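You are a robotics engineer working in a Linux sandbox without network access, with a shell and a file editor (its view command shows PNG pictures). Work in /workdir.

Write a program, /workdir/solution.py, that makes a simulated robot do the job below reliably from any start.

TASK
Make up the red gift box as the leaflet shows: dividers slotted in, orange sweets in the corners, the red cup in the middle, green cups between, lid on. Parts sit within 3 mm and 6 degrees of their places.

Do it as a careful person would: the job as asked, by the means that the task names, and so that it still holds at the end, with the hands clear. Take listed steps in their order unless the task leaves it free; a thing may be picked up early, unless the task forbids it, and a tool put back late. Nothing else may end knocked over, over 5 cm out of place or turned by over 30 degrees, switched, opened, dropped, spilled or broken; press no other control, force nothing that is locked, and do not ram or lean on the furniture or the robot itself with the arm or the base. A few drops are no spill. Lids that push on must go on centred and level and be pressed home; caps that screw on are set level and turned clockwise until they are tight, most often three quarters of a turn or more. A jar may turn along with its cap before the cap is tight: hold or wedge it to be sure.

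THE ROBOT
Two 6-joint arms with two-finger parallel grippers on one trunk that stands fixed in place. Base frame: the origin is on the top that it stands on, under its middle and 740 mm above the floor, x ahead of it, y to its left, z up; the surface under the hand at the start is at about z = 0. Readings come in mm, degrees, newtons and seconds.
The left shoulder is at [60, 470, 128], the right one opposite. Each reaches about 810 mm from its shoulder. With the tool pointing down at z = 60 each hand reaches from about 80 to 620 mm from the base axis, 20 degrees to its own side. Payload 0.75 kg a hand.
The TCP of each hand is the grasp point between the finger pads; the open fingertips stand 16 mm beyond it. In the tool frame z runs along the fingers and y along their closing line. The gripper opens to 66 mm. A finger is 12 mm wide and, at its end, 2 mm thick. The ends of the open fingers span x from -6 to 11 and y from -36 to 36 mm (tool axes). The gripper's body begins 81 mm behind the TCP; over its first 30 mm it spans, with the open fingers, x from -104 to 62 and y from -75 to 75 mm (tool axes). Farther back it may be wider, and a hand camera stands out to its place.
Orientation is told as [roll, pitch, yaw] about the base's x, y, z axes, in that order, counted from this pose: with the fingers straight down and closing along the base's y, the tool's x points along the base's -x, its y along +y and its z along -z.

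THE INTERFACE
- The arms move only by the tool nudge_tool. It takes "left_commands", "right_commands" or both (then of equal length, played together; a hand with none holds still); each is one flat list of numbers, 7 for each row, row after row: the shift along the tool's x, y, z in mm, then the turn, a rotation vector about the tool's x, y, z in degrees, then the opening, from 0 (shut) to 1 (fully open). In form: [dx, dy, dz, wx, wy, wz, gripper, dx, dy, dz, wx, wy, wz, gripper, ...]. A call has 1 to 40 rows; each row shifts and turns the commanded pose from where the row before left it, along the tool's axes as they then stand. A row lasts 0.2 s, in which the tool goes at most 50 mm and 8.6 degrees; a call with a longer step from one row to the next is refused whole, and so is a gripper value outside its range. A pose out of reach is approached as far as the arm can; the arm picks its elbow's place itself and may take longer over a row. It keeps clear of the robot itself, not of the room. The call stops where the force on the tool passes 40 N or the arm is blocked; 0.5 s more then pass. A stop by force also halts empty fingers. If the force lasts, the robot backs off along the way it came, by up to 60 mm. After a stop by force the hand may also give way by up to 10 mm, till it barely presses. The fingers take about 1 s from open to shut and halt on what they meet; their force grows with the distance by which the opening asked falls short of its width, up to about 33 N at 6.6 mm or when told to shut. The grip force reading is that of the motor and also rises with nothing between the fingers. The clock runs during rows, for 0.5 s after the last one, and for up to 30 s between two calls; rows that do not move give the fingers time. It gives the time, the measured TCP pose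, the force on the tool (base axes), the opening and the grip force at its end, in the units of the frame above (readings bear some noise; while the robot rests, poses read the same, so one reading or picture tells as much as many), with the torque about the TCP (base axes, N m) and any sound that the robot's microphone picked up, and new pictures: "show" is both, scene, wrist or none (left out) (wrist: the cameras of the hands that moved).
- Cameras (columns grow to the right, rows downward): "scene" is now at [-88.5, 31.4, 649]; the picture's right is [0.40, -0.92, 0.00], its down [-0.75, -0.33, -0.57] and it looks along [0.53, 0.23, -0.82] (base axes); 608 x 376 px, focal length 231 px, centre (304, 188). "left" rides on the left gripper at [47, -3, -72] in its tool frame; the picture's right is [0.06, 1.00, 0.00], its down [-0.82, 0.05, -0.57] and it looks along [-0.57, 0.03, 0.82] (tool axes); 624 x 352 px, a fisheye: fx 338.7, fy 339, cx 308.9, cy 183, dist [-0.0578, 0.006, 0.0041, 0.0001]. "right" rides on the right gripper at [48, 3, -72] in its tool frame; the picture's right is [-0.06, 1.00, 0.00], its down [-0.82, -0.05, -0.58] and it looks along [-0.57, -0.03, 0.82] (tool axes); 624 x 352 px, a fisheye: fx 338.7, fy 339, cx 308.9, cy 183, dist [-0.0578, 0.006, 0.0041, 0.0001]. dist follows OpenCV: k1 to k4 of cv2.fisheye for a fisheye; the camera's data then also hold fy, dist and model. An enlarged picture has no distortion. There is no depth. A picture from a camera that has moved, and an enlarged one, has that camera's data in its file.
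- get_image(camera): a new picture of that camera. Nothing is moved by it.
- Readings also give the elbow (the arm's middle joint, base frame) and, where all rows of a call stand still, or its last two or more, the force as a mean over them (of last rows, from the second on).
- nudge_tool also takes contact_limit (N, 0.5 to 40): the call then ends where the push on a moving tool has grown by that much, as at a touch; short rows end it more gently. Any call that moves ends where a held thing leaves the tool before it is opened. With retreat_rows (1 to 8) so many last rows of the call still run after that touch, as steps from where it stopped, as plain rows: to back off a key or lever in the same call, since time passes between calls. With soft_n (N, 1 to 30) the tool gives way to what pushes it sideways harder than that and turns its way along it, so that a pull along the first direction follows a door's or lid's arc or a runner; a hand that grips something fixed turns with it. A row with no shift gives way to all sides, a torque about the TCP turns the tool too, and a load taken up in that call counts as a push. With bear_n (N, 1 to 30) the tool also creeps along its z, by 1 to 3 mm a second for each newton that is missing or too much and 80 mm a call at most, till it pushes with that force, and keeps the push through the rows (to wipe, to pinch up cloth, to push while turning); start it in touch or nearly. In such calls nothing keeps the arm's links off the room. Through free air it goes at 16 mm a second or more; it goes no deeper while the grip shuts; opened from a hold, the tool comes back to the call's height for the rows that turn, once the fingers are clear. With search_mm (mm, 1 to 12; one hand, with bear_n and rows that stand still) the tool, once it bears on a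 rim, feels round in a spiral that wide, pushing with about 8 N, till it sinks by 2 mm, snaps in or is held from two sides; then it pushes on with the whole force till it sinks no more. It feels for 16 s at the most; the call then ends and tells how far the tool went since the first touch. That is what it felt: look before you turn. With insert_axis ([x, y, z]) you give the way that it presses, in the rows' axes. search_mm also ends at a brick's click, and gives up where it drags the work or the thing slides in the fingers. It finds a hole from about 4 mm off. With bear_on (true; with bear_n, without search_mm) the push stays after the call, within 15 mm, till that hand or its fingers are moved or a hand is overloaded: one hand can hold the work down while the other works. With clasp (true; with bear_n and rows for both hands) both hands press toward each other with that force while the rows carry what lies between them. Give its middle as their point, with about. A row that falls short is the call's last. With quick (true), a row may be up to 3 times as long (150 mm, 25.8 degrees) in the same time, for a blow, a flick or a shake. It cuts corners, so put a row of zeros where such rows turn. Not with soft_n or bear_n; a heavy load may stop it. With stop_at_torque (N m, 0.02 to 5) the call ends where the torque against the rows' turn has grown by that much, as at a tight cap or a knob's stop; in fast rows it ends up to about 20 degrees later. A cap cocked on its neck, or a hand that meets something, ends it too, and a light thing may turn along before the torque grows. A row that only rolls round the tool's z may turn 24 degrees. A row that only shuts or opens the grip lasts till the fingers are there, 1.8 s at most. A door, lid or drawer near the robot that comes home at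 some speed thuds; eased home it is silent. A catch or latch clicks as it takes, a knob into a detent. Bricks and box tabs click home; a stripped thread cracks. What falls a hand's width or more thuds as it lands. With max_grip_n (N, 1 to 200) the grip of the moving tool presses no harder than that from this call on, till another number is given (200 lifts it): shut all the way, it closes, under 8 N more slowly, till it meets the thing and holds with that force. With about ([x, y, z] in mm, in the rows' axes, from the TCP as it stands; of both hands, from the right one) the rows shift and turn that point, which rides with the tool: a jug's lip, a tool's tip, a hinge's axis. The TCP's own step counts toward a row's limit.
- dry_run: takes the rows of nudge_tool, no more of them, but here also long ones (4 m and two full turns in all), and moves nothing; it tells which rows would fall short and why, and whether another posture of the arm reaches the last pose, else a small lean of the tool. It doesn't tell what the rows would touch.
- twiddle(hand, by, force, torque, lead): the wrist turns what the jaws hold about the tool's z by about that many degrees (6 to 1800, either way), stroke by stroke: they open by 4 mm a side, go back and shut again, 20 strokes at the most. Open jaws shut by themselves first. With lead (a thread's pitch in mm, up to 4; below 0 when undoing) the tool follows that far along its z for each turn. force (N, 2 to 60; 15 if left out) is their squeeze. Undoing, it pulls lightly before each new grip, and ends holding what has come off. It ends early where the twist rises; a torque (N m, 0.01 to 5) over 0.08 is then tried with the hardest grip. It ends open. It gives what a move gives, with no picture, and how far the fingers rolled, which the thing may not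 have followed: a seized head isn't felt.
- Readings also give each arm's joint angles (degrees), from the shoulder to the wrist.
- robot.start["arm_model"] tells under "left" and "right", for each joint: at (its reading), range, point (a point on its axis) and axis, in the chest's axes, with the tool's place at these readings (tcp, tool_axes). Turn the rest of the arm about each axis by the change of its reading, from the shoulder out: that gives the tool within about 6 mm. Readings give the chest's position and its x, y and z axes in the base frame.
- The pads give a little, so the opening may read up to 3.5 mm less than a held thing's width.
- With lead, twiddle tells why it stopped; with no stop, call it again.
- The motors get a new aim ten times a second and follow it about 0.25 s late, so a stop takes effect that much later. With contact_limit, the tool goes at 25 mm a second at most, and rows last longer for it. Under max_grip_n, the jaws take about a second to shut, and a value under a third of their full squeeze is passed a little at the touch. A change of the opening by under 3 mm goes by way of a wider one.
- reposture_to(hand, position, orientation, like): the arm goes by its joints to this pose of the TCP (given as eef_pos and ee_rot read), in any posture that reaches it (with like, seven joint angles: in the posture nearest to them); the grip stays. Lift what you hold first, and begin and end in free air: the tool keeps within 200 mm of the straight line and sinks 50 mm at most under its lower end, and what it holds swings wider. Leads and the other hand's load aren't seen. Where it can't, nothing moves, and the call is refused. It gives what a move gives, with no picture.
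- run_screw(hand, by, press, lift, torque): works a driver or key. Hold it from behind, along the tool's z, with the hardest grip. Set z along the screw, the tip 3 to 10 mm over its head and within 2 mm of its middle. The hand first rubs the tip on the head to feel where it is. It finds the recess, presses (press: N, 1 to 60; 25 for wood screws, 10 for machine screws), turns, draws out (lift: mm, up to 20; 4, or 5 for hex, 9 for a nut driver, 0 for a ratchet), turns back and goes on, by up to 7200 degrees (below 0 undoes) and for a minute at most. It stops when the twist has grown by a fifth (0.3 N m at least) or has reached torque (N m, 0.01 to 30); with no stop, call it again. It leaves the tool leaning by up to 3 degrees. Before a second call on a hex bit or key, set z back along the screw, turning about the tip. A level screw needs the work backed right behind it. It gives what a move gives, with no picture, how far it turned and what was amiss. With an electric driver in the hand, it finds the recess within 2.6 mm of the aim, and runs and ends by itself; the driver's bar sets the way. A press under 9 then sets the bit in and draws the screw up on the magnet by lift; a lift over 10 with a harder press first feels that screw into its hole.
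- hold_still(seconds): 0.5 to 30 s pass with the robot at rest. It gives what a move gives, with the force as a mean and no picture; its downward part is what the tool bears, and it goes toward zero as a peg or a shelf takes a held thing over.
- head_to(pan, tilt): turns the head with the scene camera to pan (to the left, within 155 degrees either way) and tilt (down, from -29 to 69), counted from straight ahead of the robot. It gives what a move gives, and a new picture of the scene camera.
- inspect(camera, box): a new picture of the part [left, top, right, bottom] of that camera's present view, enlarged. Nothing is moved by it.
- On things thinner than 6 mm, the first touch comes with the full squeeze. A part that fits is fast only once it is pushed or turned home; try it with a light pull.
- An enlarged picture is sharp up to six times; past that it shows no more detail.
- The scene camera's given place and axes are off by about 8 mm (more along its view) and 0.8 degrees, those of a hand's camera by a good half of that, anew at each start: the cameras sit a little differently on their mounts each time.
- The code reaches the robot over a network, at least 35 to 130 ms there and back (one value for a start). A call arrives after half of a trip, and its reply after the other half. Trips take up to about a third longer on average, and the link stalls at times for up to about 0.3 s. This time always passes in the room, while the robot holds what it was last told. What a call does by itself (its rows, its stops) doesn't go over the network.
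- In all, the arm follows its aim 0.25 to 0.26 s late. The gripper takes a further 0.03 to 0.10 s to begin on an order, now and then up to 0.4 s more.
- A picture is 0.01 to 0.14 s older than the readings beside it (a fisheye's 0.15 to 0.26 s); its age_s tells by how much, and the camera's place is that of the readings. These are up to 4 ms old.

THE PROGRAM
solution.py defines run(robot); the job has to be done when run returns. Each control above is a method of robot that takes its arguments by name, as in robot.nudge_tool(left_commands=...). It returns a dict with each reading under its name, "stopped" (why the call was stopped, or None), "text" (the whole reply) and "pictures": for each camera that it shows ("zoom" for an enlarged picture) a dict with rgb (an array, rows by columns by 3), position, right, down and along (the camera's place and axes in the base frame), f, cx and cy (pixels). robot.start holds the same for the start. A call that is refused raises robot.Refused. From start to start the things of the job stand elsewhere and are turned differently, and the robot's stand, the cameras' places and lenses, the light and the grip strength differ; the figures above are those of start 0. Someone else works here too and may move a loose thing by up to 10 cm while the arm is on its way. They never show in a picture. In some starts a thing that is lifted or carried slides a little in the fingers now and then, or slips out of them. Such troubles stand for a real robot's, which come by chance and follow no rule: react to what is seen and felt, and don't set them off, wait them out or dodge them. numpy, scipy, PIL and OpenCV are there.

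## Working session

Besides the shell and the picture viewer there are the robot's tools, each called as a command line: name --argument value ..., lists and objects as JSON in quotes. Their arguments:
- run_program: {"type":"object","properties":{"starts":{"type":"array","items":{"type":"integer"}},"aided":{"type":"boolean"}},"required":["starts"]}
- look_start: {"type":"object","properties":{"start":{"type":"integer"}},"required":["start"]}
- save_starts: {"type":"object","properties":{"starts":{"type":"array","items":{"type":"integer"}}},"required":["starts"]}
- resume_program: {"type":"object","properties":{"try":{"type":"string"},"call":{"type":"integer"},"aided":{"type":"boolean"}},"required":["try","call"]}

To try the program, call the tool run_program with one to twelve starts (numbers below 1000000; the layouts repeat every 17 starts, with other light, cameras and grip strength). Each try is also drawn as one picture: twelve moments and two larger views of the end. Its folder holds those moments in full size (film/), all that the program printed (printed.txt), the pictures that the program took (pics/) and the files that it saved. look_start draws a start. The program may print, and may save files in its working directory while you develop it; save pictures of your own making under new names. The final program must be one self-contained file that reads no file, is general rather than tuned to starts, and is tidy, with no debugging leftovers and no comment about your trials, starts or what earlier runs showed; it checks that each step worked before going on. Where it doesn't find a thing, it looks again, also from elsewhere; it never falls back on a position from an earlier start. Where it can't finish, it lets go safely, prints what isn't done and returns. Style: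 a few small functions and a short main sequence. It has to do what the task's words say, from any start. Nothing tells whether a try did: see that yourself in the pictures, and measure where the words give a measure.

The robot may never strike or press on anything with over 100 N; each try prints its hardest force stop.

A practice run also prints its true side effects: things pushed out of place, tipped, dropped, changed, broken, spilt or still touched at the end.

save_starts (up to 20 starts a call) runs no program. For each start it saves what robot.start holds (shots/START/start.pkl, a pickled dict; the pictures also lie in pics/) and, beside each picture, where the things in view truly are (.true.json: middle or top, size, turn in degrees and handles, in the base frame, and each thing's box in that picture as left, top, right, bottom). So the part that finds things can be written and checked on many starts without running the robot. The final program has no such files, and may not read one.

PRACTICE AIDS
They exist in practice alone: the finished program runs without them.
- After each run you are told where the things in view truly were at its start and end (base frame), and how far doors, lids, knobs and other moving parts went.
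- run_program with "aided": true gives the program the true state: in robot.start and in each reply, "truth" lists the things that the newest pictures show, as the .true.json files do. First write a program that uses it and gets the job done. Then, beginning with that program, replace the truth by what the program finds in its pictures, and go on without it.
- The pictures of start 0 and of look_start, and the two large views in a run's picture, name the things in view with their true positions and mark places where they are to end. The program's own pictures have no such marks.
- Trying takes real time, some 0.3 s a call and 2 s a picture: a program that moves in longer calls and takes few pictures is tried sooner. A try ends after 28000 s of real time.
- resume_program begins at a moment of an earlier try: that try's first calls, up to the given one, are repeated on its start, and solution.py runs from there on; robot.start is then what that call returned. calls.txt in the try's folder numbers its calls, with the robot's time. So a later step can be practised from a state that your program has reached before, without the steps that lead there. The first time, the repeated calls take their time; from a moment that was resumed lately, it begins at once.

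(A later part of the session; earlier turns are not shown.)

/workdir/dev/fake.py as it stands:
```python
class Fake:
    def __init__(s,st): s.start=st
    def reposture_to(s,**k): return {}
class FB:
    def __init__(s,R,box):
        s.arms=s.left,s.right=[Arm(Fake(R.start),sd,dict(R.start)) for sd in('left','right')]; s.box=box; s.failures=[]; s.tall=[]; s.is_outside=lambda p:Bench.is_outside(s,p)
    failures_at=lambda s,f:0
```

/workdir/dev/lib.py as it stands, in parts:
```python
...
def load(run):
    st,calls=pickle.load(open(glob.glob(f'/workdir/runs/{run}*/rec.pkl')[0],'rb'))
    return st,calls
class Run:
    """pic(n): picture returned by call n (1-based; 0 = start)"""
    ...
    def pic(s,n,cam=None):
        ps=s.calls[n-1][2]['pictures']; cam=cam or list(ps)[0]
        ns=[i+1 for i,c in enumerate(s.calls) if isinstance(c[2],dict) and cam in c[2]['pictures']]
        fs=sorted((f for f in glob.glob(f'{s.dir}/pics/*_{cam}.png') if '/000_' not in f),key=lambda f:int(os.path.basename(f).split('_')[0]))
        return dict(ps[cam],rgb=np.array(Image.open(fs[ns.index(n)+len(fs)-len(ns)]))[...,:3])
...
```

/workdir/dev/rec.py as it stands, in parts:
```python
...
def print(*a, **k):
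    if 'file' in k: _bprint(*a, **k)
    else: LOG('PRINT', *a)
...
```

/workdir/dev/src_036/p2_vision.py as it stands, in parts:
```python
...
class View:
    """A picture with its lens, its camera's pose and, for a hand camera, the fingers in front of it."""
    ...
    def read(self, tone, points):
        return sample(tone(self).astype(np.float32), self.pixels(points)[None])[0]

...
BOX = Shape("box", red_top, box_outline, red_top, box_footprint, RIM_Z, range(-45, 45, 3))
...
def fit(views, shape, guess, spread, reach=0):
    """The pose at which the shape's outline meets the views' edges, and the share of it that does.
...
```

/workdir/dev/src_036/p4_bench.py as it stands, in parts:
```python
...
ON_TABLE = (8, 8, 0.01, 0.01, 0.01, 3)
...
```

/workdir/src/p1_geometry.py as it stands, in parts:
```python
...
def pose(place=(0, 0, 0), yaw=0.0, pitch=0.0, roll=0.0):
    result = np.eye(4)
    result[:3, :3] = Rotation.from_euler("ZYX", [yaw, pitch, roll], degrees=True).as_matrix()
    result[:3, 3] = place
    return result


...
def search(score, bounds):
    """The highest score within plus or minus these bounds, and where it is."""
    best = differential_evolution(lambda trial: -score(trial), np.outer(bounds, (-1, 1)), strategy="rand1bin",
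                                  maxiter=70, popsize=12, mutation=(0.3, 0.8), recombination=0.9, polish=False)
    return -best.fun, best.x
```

```bash
cd /workdir && cat dev/showt.py dev/show.py dev/lib.py dev/resc.py
```

```text
# showt.py RUN cols tipfit#...
exec(open('/workdir/dev/t52.py').read().split("if __name__")[0])
R=Run(sys.argv[1]); ims=[]
for k in sys.argv[3:]:
    if k[0]=='c': ims.append(cv2.resize(R.pic(int(k[1:]))['rgb'],(220,220),interpolation=cv2.INTER_AREA)); continue
    vs,sh,g,sp,re,F=getfit(R,int(k))
    for v in vs:
        p=middle_of(F); u=v.pixels(p); h=int(45*v.focal[0]/norm(p-v.frame[:3,3]))
        ims.append(cv2.resize(cv2.getRectSubPix(paint(v,sh,F,v.rgb.copy()),(2*h,2*h),tuple(map(float,u))),(220,220),interpolation=cv2.INTER_AREA))
save(tile(ims,int(sys.argv[2])))
# show.py RUN cols scale fitnumbers... (or cN for the picture of call N)
exec(open('/workdir/dev/lib.py').read())
R=Run(sys.argv[1]); ims=[]
for k in sys.argv[4:]:
    if k[0]=='c': ims.append(R.pic(int(k[1:]))['rgb']); continue
    vs,sh,g,sp,re,F=getfit(R,int(k)); ims+=[draw(v,[(sh,F)]) for v in vs]
sc=float(sys.argv[3]); save(cv2.resize(tile(ims,int(sys.argv[2])),None,fx=sc,fy=sc,interpolation=cv2.INTER_AREA))
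import sys,pickle,json,glob,os
import numpy as np
from PIL import Image
src=''.join(open(f).read() for f in sorted(glob.glob('/workdir/src/p*.py')))
exec(src)
np.set_printoptions(suppress=True, precision=1, linewidth=200)
def load(run):
    st,calls=pickle.load(open(glob.glob(f'/workdir/runs/{run}*/rec.pkl')[0],'rb'))
    return st,calls
class Run:
    """pic(n): picture returned by call n (1-based; 0 = start)"""
    def __init__(s,run):
        s.dir=glob.glob(f'/workdir/runs/{run}')[0]; s.start,s.calls=pickle.load(open(s.dir+'/rec.pkl','rb'))
        for c in s.start['pictures']:
            f=f'{s.dir}/pics/000_{c}.png'
            if os.path.exists(f): s.start['pictures'][c]['rgb']=np.array(Image.open(f))[...,:3]
    def pic(s,n,cam=None):
        ps=s.calls[n-1][2]['pictures']; cam=cam or list(ps)[0]
        ns=[i+1 for i,c in enumerate(s.calls) if isinstance(c[2],dict) and cam in c[2]['pictures']]
        fs=sorted((f for f in glob.glob(f'{s.dir}/pics/*_{cam}.png') if '/000_' not in f),key=lambda f:int(os.path.basename(f).split('_')[0]))
        return dict(ps[cam],rgb=np.array(Image.open(fs[ns.index(n)+len(fs)-len(ns)]))[...,:3])
    def shots(s,camera): return [i+1 for i,c in enumerate(s.calls) if c[1].get('camera')==camera]
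def save(im,name='a'): Image.fromarray(np.clip(im,0,255).astype(np.uint8)).save(f'/workdir/dev/{name}.png')
def tile(ims,cols=2):
    ims=[np.dstack([i*255]*3) if i.ndim==2 else i for i in ims]
    h=max(i.shape[0] for i in ims); w=max(i.shape[1] for i in ims); rows=(len(ims)+cols-1)//cols
    o=np.zeros((rows*h,cols*w,3))
    for k,i in enumerate(ims): o[k//cols*h:k//cols*h+i.shape[0],k%cols*w:k%cols*w+i.shape[1]]=i[...,:3]
    return o
def draw(v,items,im=None):
    im=v.rgb.copy() if im is None else im
    for shape,F in items:
        o=shape.outline(carry(inv(F),v.frame[:3,3])); P=carry(F,o[:,0])
        for u in v.pixels(P)[v.shows(P)]: cv2.circle(im,tuple(int(x) for x in np.round(u*16)),10,(0,255,255),-1,cv2.LINE_AA,4)
    return im
def getfit(R,k):
    name,guess,spread,reach,F,vs=pickle.load(open(R.dir+'/fits.pkl','rb'))[k]
    return [View(R.pic(c),g,fr,fi) for c,g,fr,fi in vs],globals()[name],guess,spread,reach,F
# short account of the rescues in runs
import sys,glob,re
for run in sorted(glob.glob('/workdir/runs/%s*'%sys.argv[1])):
    print('==',run[-12:]); L=open(run+'/log.txt').read().split('\n'); line=''; on=False
    for i,l in enumerate(L):
        if 'STEP' in l and 'divider' not in l and 'finding' not in l: line+=' |'+l.split('STEP ')[1][0]
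        elif 'PRINT' in l: line+=' D' if 'DROPPED' in l else ' <%s %s>'%(l.split(']')[0][1:],l.split(': ',1)[-1][:48])
        elif 'tip#' in l and 'true' in l and 'PLAN' in L[i+1]:
            m=re.search(r'#(\d+) . (\d) (\S+) .*tilt (\d+) true (\S+ \S+ \S+) \S+ t(\d+)',l); p=re.search(r'PLAN (.)\S* score \S+ room (\S+) lean (\S+) hand \[\S+ (\S+) (\S+)\].*in box (.*)',L[i+1])
            line+='\n   [%s #%s v%s %s tilt %s/%s box%s %s room %s lean %s pr %.0f %.0f'%(l.split(']')[0][1:],m[1],m[2],m[3],m[4],m[6],re.sub(r'\.\d','',p[6]),p[1],p[2],p[3],float(p[4]),float(p[5])); on=True
        elif ' grip ' in l and on: line+=' grip %s]'%l.split()[-1]; on=False
        elif ' real ' in l: line+='\n'+l
    print(line)
```

```bash
cd /workdir && cat > dev/t90.py <<'E'
exec(open('/workdir/dev/lib.py').read()); exec(open('/workdir/dev/fake.py').read())
R=Run('037_start357'); b=FB(R,pose()); print(b.left.limits)
for i in list(range(806,812))+list(range(838,847)):
    n,kw,r=R.calls[i]
    s='left' if 'left_commands' in kw or kw.get('hand')=='left' else 'right'
    if isinstance(r,dict): print(i+1,n,s,np.array(r.get(s+'_joint angles',[])),np.array(r.get(s+'_eef_pos',[])))
    else: print(i+1,n,np.array(kw[s+'_commands']).reshape(-1,7),r)
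E
python dev/t90.py; python dev/resc.py 037_start360; awk -F'[][]' '$2>=1160' runs/037_start360/log.txt | grep -v "settle" | cut -c1-200
```

```text
[[-175. -104.    2. -175. -105. -175.]
 [ 175.   70.  178.  175.  126.  175.]]
807 get_image right [] []
808 nudge_tool right [ 69.2  18.3   0.  111.5  63.7  24.3 -84.3] [168.3  21.1  57.5]
809 nudge_tool right [ 69.   19.2   0.  113.9  77.4  22.9 -98.5] [167.4  21.   48.4]
810 nudge_tool [[-15.9   1.6 -13.8  -0.5  -0.   -9.    0.8]
 [  0.   -0.   -0.   -0.   -0.    0.    0.8]
 [  7.7   0.5   7.    0.2  -0.1   4.5   0.8]
 [  8.3  -0.3   6.8   0.3   0.1   4.5   0.8]] row 1 steps farther than a row can; nothing moved
811 nudge_tool right [ 69.   19.3   0.  114.   78.   22.9 -98.8] [167.4  21.   48.3]
812 nudge_tool right [ 68.8  13.3   0.  111.2  61.1  26.2 -80.2] [167.6  22.1  99.9]
839 nudge_tool left [ 76.8  56.6   0.   43.1  -1.2 117.8   5. ] [168.3  25.7  35.1]
840 nudge_tool left [ 76.8  56.8   0.   41.9  -0.9 118.5   5. ] [167.7  23.6  37.8]
841 nudge_tool left [ 76.7  58.2   0.   42.6  -0.9 116.6   4.9] [168.3  23.3  20. ]
842 nudge_tool left [ 76.7  58.3   0.   42.6  -0.9 116.6   4.9] [168.4  23.6  19.7]
843 nudge_tool left [ 76.7  55.4   0.   36.6  -0.9 125.3   5.2] [168.2  23.3  80.3]
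844 reposture_to left [ 76.7  55.4   0.   36.7  -0.9 125.1   5.2] [168.5  23.1  78.5]
845 nudge_tool left [ 76.7  55.4   0.   36.5  -0.9 125.6   5.2] [168.1  23.7  80.9]
846 reposture_to left [ 76.7  55.5   0.   36.6  -0.9 125.3   5.2] [168.3  23.1  79.5]
847 nudge_tool left [ 76.7  55.4   0.   36.5  -0.9 125.7   5.2] [168.   24.1  81.3]
== 037_start360
 |r D |g D |g D
   [425 #432 v2 0.37 tilt 2/0 box[8 -56 22] l room 1.7 lean -30 pr -33 0 grip 40.1]
   [466 #463 v4 0.53 tilt 8/0 box[-1 -60 24] r room -0.0 lean 31 pr 23 0 grip 40.9] |g D
   [579 #526 v4 0.44 tilt 7/0 box[-8 -58 25] r room 5.4 lean -5 pr -1 6 grip 38.2] |g D
   [646 #568 v4 0.73 tilt 84/82 box[-64 5 25] l room 0.9 lean 72 pr -12 -4 grip 38.7] <660 stopped in row 4 (left hand): the held thing lef>
   [683 #597 v4 0.70 tilt 84/83 box[-65 8 25] l room 3.6 lean 86 pr 2 -13 grip 37.2] <699 stopped in row 4 (left hand): the held thing lef>
   [722 #626 v4 0.74 tilt 81/83 box[-67 8 27] r room 4.6 lean 81 pr -0 -13 grip 39.8] |o D
   [843 #707 v4 0.60 tilt 124/120 box[65 68 25] l room -0.5 lean 119 pr -4 22 grip 39.9]
   [898 #741 v4 0.77 tilt 118/109 box[65 52 26] l room 0.0 lean 103 pr -18 16 grip 37.4]
   [933 #772 v4 0.71 tilt 127/120 box[61 56 22] l room 0.4 lean 117 pr -9 11 grip 37.0] <945 stopped in row 4 (left hand): the held thing lef>
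   [968 #802 v4 0.76 tilt 126/120 box[62 56 24] l room -0.0 lean 115 pr -12 14 grip 37.7] <980 stopped in row 4 (left hand): the held thing lef>
   [1003 #833 v4 0.74 tilt 124/120 box[63 56 23] l room -0.0 lean 121 pr -2 17 grip 39.2] <1015 stopped in row 4 (left hand): the held thing lef>
   [1038 #863 v4 0.71 tilt 125/121 box[62 63 24] l room -0.1 lean 116 pr -10 14 grip 38.7] <1051 stopped in row 4 (left hand): the held thing lef>
   [1074 #894 v4 0.66 tilt 125/121 box[59 64 25] l room -0.9 lean 126 pr 0 10 grip 36.4]
   [1121 #926 v4 0.66 tilt 128/120 box[58 56 23] l room -0.1 lean 114 pr -14 6 grip 36.7] <1132 stopped in row 4 (left hand): the held thing lef>
   [1154 #958 v4 0.68 tilt 128/120 box[58 55 23] l room 0.3 lean 120 pr -9 4 grip 38.2] <1164 stopped in row 4 (left hand): the held thing lef>
   [1187 #990 v4 0.70 tilt 134/120 box[55 54 24] l room -0.2 lean 111 pr -23 1 grip 37.3] <1228 the box is no longer where it was> <1243 the box is no longer where it was> <1255 the box is no longer where it was> |h <1259 orange sweet, last check of the red cup, last ch>
[1259] real 2509 cpu 689
[1162]     grip left 38.2
[1164] PRINT orange sweet: stopped in row 4 (left hand): the held thing left the tool; the commanded pose is now the measured one
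[1177]   sweets o142,-214 o169,-116 o138,-31
[1177]   tip#967 o 1 0.73 [387.7 70.5 22.5] tilt 127 
[1177]   PLAN left score -12.5 room -0.2 lean 126 hand [-87.9 -3.2 7.7] op 42 mid in hand [-2.1 0.4 -7.6] in box [59.4 67.3 22.5]
[1177]   PLAN right score -14.0 room -0.3 lean -156 hand [53.2 -26.2 5.6] op 43 mid in hand [1.1 0.6 -2.1] in box [59.4 67.3 22.5]
[1180]   fit#987 box 0.93 [-0.9 1.8 -0.0 0.6 0.1 0.4] at [335.4 -1.6 -0.0] true 314 16 26 y-84 t0
[1183]   fit#988 box 0.99 [1.7 4.4 -4.3 -0.6 -1.0 -0.0] at [337.6 1.3 -4.3] true 314 16 26 y-84 t0
[1186]   fit#989 box 0.96 [-1.0 2.2 -0.7 -0.3 0.7 -0.5] at [335.2 -1.2 -0.7] true 314 16 26 y-84 t0
[1187]   tip#990 o 4 0.70 [385.7 57.7 24.1] tilt 134 true 363 78 24 y115 t120
[1187]   PLAN left score -12.4 room -0.2 lean 111 hand [-77.0 -23.0 0.6] op 42 mid in hand [-3.5 0.4 -8.0] in box [55.9 54.9 24.1]
[1191]   tip#991 o 5 0.76 [385.1 58.0 20.3] tilt 135 true 363 78 24 y115 t120
[1204]     grip left 37.3
[1218]   fit#992 box 0.34 [-5.2 0.6 -0.0 0.0 0.0 -6.8] at [331.2 -3.2 -0.0] true 310 38 26 y-90 t0
[1222]   sweets o142,-214 o169,-115 o138,-31
[1222]   tip#1012 o 1 0.56 [404.0 92.3 18.0] tilt 112 
[1222]   tip#1013 o 1 0.51 [398.6 31.5 19.5] tilt 28 
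[1222]   PLAN left score -42.4 room -7.9 lean 146 hand [-80.2 16.5 29.5] op 43 mid in hand [-3.9 0.9 -6.1] in box [72.5 95.8 18.0]
[1222]   PLAN right score -44.8 room -7.7 lean 144 hand [-83.9 17.4 26.4] op 43 mid in hand [-3.7 0.9 -10.3] in box [72.5 95.8 18.0]
[1225]   fit#1021 box 0.48 [-2.7 13.9 -4.6 -0.9 1.3 -0.1] at [328.6 10.7 -4.6] true 310 38 26 y-90 t0
[1228]   fit#1022 box 0.65 [3.1 10.6 -15.2 -2.2 -0.3 0.3] at [334.4 7.3 -15.2] true 310 38 26 y-90 t0
[1228] PRINT orange sweet: the box is no longer where it was
[1233]   fit#1023 box 0.34 [-0.1 0.0 -0.0 0.0 0.0 -0.0] at [331.1 -3.2 -0.0] true 310 38 26 y-90 t0
[1237]   sweets o142,-214 o169,-116 o138,-31
[1237]   tip#1043 o 1 0.56 [404.1 93.3 18.3] tilt 108 
[1237]   tip#1044 o 1 0.50 [398.5 31.7 19.0] tilt 27 
[1237]   PLAN left score -43.5 room -8.2 lean 144 hand [-79.7 19.9 29.7] op 43 mid in hand [-3.6 1.0 -8.0] in box [72.6 96.8 18.3]
[1237]   PLAN right score -45.1 room -8.4 lean 143 hand [-80.2 18.5 29.6] op 43 mid in hand [-3.8 1.0 -7.6] in box [72.6 96.8 18.3]
[1240]   fit#1052 box 0.36 [-2.4 -0.4 -5.8 -1.1 0.7 -0.0] at [328.7 -3.6 -5.8] true 310 38 26 y-90 t0
[1243]   fit#1053 box 0.64 [3.1 10.5 -15.8 -2.4 -0.4 0.3] at [334.2 7.3 -15.8] true 310 38 26 y-90 t0
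[1243] PRINT orange sweet: the box is no longer where it was
[1248]   fit#1054 box 0.34 [0.0 0.0 -0.0 0.0 0.0 0.0] at [331.1 -3.2 -0.0] true 310 38 26 y-90 t0
[1252]   sweets o142,-214 o169,-115 o138,-31
[1252]   tip#1074 o 1 0.56 [404.1 92.5 18.1] tilt 111 
[1252]   tip#1075 o 1 0.51 [398.5 30.8 19.3] tilt 28 
[1252]   PLAN left score -7.6 room -0.8 lean -14 hand [-136.7 3.1 23.2] op 43 mid in hand [0.3 -0.0 -4.9] in box [67.3 34.3 19.3]
[1252]   PLAN right score -18.1 room -4.4 lean -4 hand [84.3 -2.9 -23.6] op 42 mid in hand [0.1 0.4 0.4] in box [67.3 34.3 19.3]
[1255]   fit#1083 box 0.96 [-0.1 28.2 -1.8 1.1 -0.3 0.2] at [331.2 24.9 -1.8] true 310 38 26 y-90 t0
[1255] PRINT orange sweet: the box is no longer where it was
[1255] STEP hands
[1259] PRINT Not done: orange sweet, last check of the red cup, last check of the green cup, last check of the orange sweet, lid
[1259] real 2509 cpu 689
```

```bash
cd /workdir && cat dev/x_shift.py dev/moved.py; cat > dev/t91.py <<'E'
exec(open('/workdir/dev/lib.py').read())
S=[]
for d in ['036_start340','036_start343','036_start351','037_start360']:
    R=Run(d); fits=pickle.load(open(R.dir+'/fits.pkl','rb')); out=[]
    for k,(name,g,sp,re,F,vs) in enumerate(fits):
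        if name=='BOX' and tuple(sp)==ON_TABLE and re==12:
            v=[View(R.pic(c),ga,fr,fi) for c,ga,fr,fi in vs]
            out.append('%d:%.2f'%(k,fit(v,BOX,g,sp,re).share))
    print(d,*out)
E
python dev/t91.py
```

```text
_sight = Bench.sight; _n = [0]
def _sight2(s, arm):
    _sight(s, arm); LOG('sight', arm.side, len(arm.sightings))
Bench.sight = _sight2
# moved.py RUNGLOB: shift (px) of background features between an early and the last film frame
exec(open('/workdir/dev/lib.py').read())
ims=[]
def flat(f):
    g=np.log(cv2.GaussianBlur(np.array(Image.open(f))[...,:3].astype(np.float32),(0,0),.8)+25); return g-cv2.GaussianBlur(g,(0,0),2.5)
for d in sorted(glob.glob('/workdir/runs/'+sys.argv[1])):
    fs=sorted(glob.glob(d+'/film/*.png')); b=flat(fs[-1])
    D=np.min([cv2.GaussianBlur(abs(flat(f)-b).max(2),(0,0),1) for f in fs[:4]],0)
    im=np.array(Image.open(fs[-1]))[...,:3].mean(2,keepdims=True).repeat(3,2)*.7; im[...,0]=np.where(D>.045,255,im[...,0])
    im=im[:int(im.shape[0]*.66)].copy(); cv2.putText(im,d[-3:],(2,16),0,0.6,(0,255,255),2); ims.append(im)
o=tile(ims,3); save(cv2.resize(o,None,fx=1560/o.shape[1],fy=1560/o.shape[1],interpolation=cv2.INTER_AREA))
036_start340 11:0.94 12:0.94 14:0.94 51:0.57 58:0.50 65:0.54 72:0.53 79:0.59 86:0.69 93:0.96 95:0.96 98:0.96 100:0.96 137:0.77 144:0.78 151:0.83 158:0.83 165:0.82 172:0.82 179:0.96 181:0.96 184:0.97 186:0.97 201:0.56 208:0.62 215:0.65 222:0.62 229:0.60 236:0.59 243:0.98 245:0.98 248:0.98 250:0.98 265:0.66 272:0.72 279:0.79 286:0.73 293:0.78 300:0.79 307:0.99 309:0.99 312:0.99 331:0.99 349:0.99 370:0.99 382:0.98 398:0.98 413:0.99 433:0.99 447:0.99 455:0.99 468:0.99 475:0.99 487:0.99 490:0.99 493:0.99 496:0.99 499:0.99 502:0.99 506:0.99 510:0.99 514:0.99 518:0.99
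036_start343 15:0.94 16:0.94 18:0.94 55:0.65 62:0.63 69:0.63 76:0.62 83:0.59 90:0.58 97:0.63 104:0.66 111:0.95 113:0.95 116:0.95 118:0.95 155:0.82 162:0.83 169:0.83 176:0.85 183:0.86 190:0.87 197:0.95 199:0.95 202:0.95 204:0.95 219:0.65 226:0.67 233:0.68 240:0.65 247:0.63 254:0.57 261:0.97 263:0.97 266:0.97 268:0.97 283:0.67 290:0.69 297:0.74 304:0.75 311:0.71 318:0.74 325:1.00 327:0.99 330:1.00 348:0.99 365:1.00 381:1.00 396:1.00 414:1.00 428:1.00 441:1.00 453:1.00 464:1.00 467:1.00 470:1.00 473:1.00 476:1.00 479:1.00 483:1.00 487:1.00 491:1.00 495:1.00
036_start351 13:0.95 14:0.95 16:0.94 53:0.58 60:0.55 67:0.57 74:0.58 81:0.65 88:0.72 95:0.95 97:0.95 100:0.95 102:0.95 139:0.80 146:0.81 153:0.82 160:0.82 167:0.84 174:0.77 181:0.95 183:0.94 186:0.94 188:0.94 203:0.58 210:0.51 217:0.53 224:0.52 231:0.57 238:0.58 245:0.96 247:0.96 250:0.96 252:0.96 267:0.71 274:0.69 281:0.70 288:0.69 295:0.74 302:0.79 309:0.77 316:0.98 318:0.99 321:0.99 339:0.99 360:0.99 377:0.99 397:0.99 412:1.00 427:0.99 446:1.00 459:0.99 471:0.99 474:0.99 477:0.99 480:0.99 483:0.99 486:0.99 490:0.99 494:0.99 498:0.99 502:0.99
037_start360 15:0.94 16:0.93 18:0.93 55:0.69 62:0.62 69:0.60 76:0.59 83:0.61 90:0.64 97:0.96 99:0.96 102:0.96 104:0.96 141:0.82 148:0.83 155:0.83 162:0.84 169:0.85 176:0.86 183:0.89 190:0.96 192:0.96 195:0.96 197:0.96 212:0.60 219:0.68 226:0.66 233:0.63 240:0.60 247:0.55 254:0.98 256:0.98 259:0.98 261:0.98 276:0.63 283:0.71 290:0.74 297:0.76 304:0.73 311:0.73 318:1.00 320:1.00 323:1.00 338:1.00 357:1.00 371:1.00 393:1.00 405:1.00 434:1.00 465:1.00 485:1.00 496:1.00 528:1.00 531:1.00 541:1.00 570:1.00 599:1.00 628:1.00 657:1.00 671:1.00 680:1.00 709:0.99 743:0.99 774:0.99 804:0.99 835:0.99 865:0.99 896:0.44 928:0.44 960:0.43 992:0.34 1023:0.34 1054:0.34
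```

```bash
cd /workdir && cat > dev/t92.py <<'E'
import re,glob
rows=[]
for d in sorted(glob.glob('runs/0[23]*/log.txt')):
    L=open(d).read().split('\n'); plan=None
    for i,l in enumerate(L):
        if 'tip#' in l: kind=l.split()[2]; t=re.search(r' t(\d+)$',l.strip()); tilt=int(t[1]) if t else -1
        if 'PLAN' in l and 'mid in hand' in l: plan=l
        if ' sweets' in l: plan=None
        if ' grip ' in l and plan:
            n=int(l[1:l.index(']')]); z=float(re.search(r'mid in hand \[\S+ \S+ (\S+)\]',plan).group(1)); m=re.search(r'in box \[(\S+) (\S+) (\S+)\]',plan)
            if not m: continue
            x,y,zz=map(float,m.groups()); where='out' if max(abs(x),abs(y))>100 else 'top' if zz>35 else ['mid','edge','corner'][(abs(x)>30)+(abs(y)>30)]
            slip=any('PRINT' in x and 'left the tool' in x and int(x[1:x.index(']')])<=n+4 for x in L[i:i+4]); g=float(l.split()[-1]); op=int(re.search(r'op (\d+)',plan)[1])
            rows.append((where,kind,z,tilt,op,g,'miss' if g<27 else 'slip' if slip else 'ok',d[5:17],n)); plan=None
for w in ('corner','edge','mid','top'):
    for k in ('gr','o'):
        print('==',w,k)
        for r in sorted(rows):
            if r[0]==w and r[1] in k and not 0<=r[3]<20: print('z%.0f t%d op%d g%.0f %s %s:%d'%(*r[2:7],r[7].replace('_start','/'),r[8]),end=' | ')
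        print()
E
python dev/t92.py
```

```text
Traceback (most recent call last):
  File "/workdir/dev/t92.py", line 13, in <module>
    slip=any('PRINT' in x and 'left the tool' in x and int(x[1:x.index(']')])<=n+4 for x in L[i:i+4]); g=float(l.split()[-1]); op=int(re.search(r'op (\d+)',plan)[1])
                                                                                                                                      ~~~~~~~~~~~~~~~~~~~~~~~~~~~^^^
TypeError: 'NoneType' object is not subscriptable
```

```bash
cd /workdir && sed -i "s/op=int(re.search(r'op (\\\\d+)',plan)\[1\])/op=int((re.search(r'op (\\\\d+)',plan) or [0,0])[1])/" dev/t92.py && python dev/t92.py
```

```text
== corner gr
z-11 t83 op43 g37 slip 037/366:976 | z-11 t83 op43 g34 ok 037/366:828 | z-11 t83 op43 g38 slip 037/373:434 | z-11 t82 op43 g37 slip 037/366:703 | z-10 t83 op43 g32 slip 037/366:1015 | z-10 t82 op43 g35 slip 037/366:942 | z-10 t83 op43 g36 slip 037/366:864 | z-10 t83 op48 g42 slip 037/373:518 | z-10 t83 op43 g38 slip 037/373:476 | z-10 t83 op43 g38 slip 037/366:1057 | z-10 t83 op43 g37 slip 037/373:549 | z-9 t83 op48 g38 slip 037/373:591 | z-7 t83 op43 g40 slip 037/373:620 | z-7 t83 op43 g38 slip 037/373:398 | z-6 t83 op43 g38 slip 037/366:790 | z-6 t83 op43 g40 slip 037/366:898 | z-6 t82 op48 g42 slip 037/373:362 | z-6 t83 op43 g37 slip 037/366:746 | z-6 t83 op43 g38 slip 037/373:651 | 
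== corner o
z-11 t120 op42 g37 slip 037/360:943 | z-10 t120 op42 g38 slip 037/360:1162 | z-9 t109 op42 g37 ok 037/363:708 | z-8 t120 op42 g37 slip 037/360:1130 | z-8 t120 op42 g37 ok 037/360:1204 | z-8 t120 op42 g39 slip 037/360:1012 | z-7 t109 op42 g37 ok 037/360:907 | z-6 t120 op43 g38 slip 037/360:978 | z-6 t121 op43 g39 slip 037/360:1048 | z-5 t121 op42 g39 ok 037/363:673 | z-3 t120 op42 g40 ok 037/360:860 | z-3 t110 op42 g39 ok 037/363:745 | z-0 t121 op42 g36 ok 037/360:1091 | z5 t120 op0 g32 slip 029/148:638 | 
== edge gr
z-8 t82 op43 g39 slip 037/360:657 | z-7 t83 op48 g38 slip 032/241:409 | z-7 t83 op43 g37 slip 037/360:696 | z-6 t83 op43 g40 ok 037/360:731 | z-4 t-1 op43 g40 ok 037/360:765 | z-2 t83 op48 g42 slip 032/241:447 | z-2 t82 op43 g40 ok 032/241:530 | z-1 t83 op43 g41 ok 032/241:605 | z-1 t83 op43 g38 ok 032/241:490 | z-0 t83 op43 g40 ok 032/241:571 | 
== edge o

== mid gr

== mid o

== top gr

== top o
z1 t120 op0 g32 slip 029/148:596 | 
```

```bash
cd /workdir && cat > dev/t93.py <<'E'
import re,glob
n=0
for d in sorted(glob.glob('runs/0[123]*/log.txt')):
    T=open(d).read(); L=T.split('\n')
    if 'STEP orange' not in T and 'STEP green' not in T: continue
    n+=1; fall=False
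    for i,l in enumerate(L):
        if 'STEP' in l or ' sweets' in l: fall=False
        if 'PLAN' in l: fall=True
        if 'PRINT' in l and 'left the tool' in l and not fall:
            nxt=''
            for x in L[i+1:i+30]:
                if 'STEP' in x or 'DROPPED' in x: break
                if 'tip#' in x and 'true' in x and not nxt: nxt=x[x.index('true'):]; 
                if nxt and 'in box' in x: nxt+=' '+x[x.index('in box'):]; break
            print(d[5:17],l[:62],'->',nxt)
print(n)
E
python dev/t93.py; cat runs/034*/printed.txt | cut -c1-100
```

```text
018_start17/ [455] PRINT orange sweet: the left arm stopped: stopped in row -> 
018_start17/ [507] PRINT orange sweet: the right arm stopped: stopped in ro -> 
018_start19/ [456] PRINT orange sweet: the left arm stopped: stopped in row -> 
018_start19/ [564] PRINT orange sweet: the right arm stopped: stopped in ro -> 
018_start19/ [586] PRINT orange sweet: the right arm stopped: stopped in ro -> 
018_start19/ [610] PRINT orange sweet: the right arm stopped: stopped in ro -> 
018_start29/ [557] PRINT orange sweet: the right arm stopped: stopped in ro -> 
018_start29/ [581] PRINT orange sweet: the right arm stopped: stopped in ro -> 
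018_start29/ [603] PRINT orange sweet: the right arm stopped: stopped in ro -> 
018_start30/ [603] PRINT orange sweet: the right arm stopped: stopped in ro -> 
019_start19/ [626] PRINT orange sweet: stopped in row 6 (left hand): the he -> 
019_start26/ [542] PRINT lid: stopped in row 12 (left hand): the held thing -> 
020_start51/ [563] PRINT orange sweet: stopped in row 9 (left hand): the he -> 
020_start51/ [583] PRINT orange sweet: stopped in row 4 (left hand): the he -> 
020_start51/ [716] PRINT orange sweet: stopped in row 5 (left hand): the he -> 
020_start52/ [288] PRINT red cup: stopped in row 10 (right hand): the held  -> 
020_start52/ [601] PRINT orange sweet: stopped in row 11 (right hand): the  -> 
020_start57/ [387] PRINT green cup: stopped in row 8 (right hand): the held -> 
020_start59/ [484] PRINT orange sweet: stopped in row 12 (left hand): the h -> 
020_start62/ [445] PRINT orange sweet: stopped in row 4 (left hand): the he -> 
020_start62/ [644] PRINT orange sweet: stopped in row 1 (right hand): the h -> 
022_start72/ [440] PRINT orange sweet: stopped in row 1 (right hand): the h -> 
022_start72/ [566] PRINT lid: stopped in row 10 (left hand): the held thing -> 
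022_start77/ [552] PRINT orange sweet: stopped in row 9 (right hand): the h -> 
023_start90/ [449] PRINT green cup: stopped in row 4 (right hand): the held -> 
023_start91/ [451] PRINT green cup: stopped in row 7 (right hand): the held -> 
023_start93/ [581] PRINT orange sweet: stopped in row 10 (right hand): the  -> 
023_start95/ [524] PRINT orange sweet: stopped in row 1 (right hand): the h -> 
024_start128 [281] PRINT red cup: stopped in row 7 (right hand): the held t -> 
024_start131 [512] PRINT orange sweet: stopped in row 3 (right hand): the h -> 
026_start148 [317] PRINT green cup: stopped in row 5 (right hand): the held -> 
026_start166 [448] PRINT orange sweet: stopped in row 11 (right hand): the  -> 
026_start166 [517] PRINT orange sweet: stopped in row 7 (right hand): the h -> 
026_start196 [521] PRINT orange sweet: stopped in row 4 (right hand): the h -> 
028_start148 [140] PRINT green cup: stopped in row 1 (left hand): the held  -> 
030_start199 [317] PRINT red cup: stopped in row 7 (left hand): the held th -> true 326 2 22 y-71 t0 in box [8.2 -8.3 23.7]
031_start196 [501] PRINT orange sweet: stopped in row 11 (right hand): the  -> 
031_start199 [611] PRINT lid: stopped in row 9 (left hand): the held thing  -> 
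031_start226 [376] PRINT green cup: stopped in row 8 (right hand): the held -> true 149 -136 24 y179 t133 in box [-173.1 -123.4 21.2]
031_start226 [706] PRINT orange sweet: stopped in row 4 (right hand): the h -> 
032_start231 [490] PRINT orange sweet: stopped in row 1 (right hand): the h -> 
032_start234 [542] PRINT orange sweet: stopped in row 11 (right hand): the  -> 
032_start241 [371] PRINT green cup: stopped in row 3 (right hand): the held -> true 328 54 25 y-60 t83 in box [3.6 60.5 23.3]
036_start341 [455] PRINT orange sweet: stopped in row 8 (right hand): the h -> 
036_start341 [506] PRINT orange sweet: stopped in row 11 (right hand): the  -> 
036_start344 [445] PRINT orange sweet: stopped in row 8 (right hand): the h -> 
036_start356 [589] PRINT orange sweet: stopped in row 5 (right hand): the h -> true 30 -323 19 y179 t150 in box [-222.8 -313.2 18.0]
037_start363 [1107] PRINT orange sweet: stopped in row 10 (right hand): the -> 
037_start363 [1157] PRINT orange sweet: stopped in row 9 (right hand): the  -> 
037_start369 [345] PRINT red cup: stopped in row 11 (left hand): the held t -> true 199 65 20 y66 t82
037_start369 [816] PRINT orange sweet: stopped in row 13 (right hand): the  -> 
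105
orange sweet: the orange sweet does not stand where it was seen
green cup: the green cup does not stand where it was seen
orange sweet: stopped in row 4 (right hand): the held thing left the tool; the commanded pose is now
lid: stopped in row 10 (left hand): the held thing left the tool; the commanded pose is now the meas
orange sweet: the orange sweet does not stand where it was seen
green cup: the green cup does not stand where it was seen
orange sweet: stopped in row 12 (right hand): the held thing left the tool; the commanded pose is no
lid: stopped in row 10 (left hand): the held thing left the tool; the commanded pose is now the meas
```

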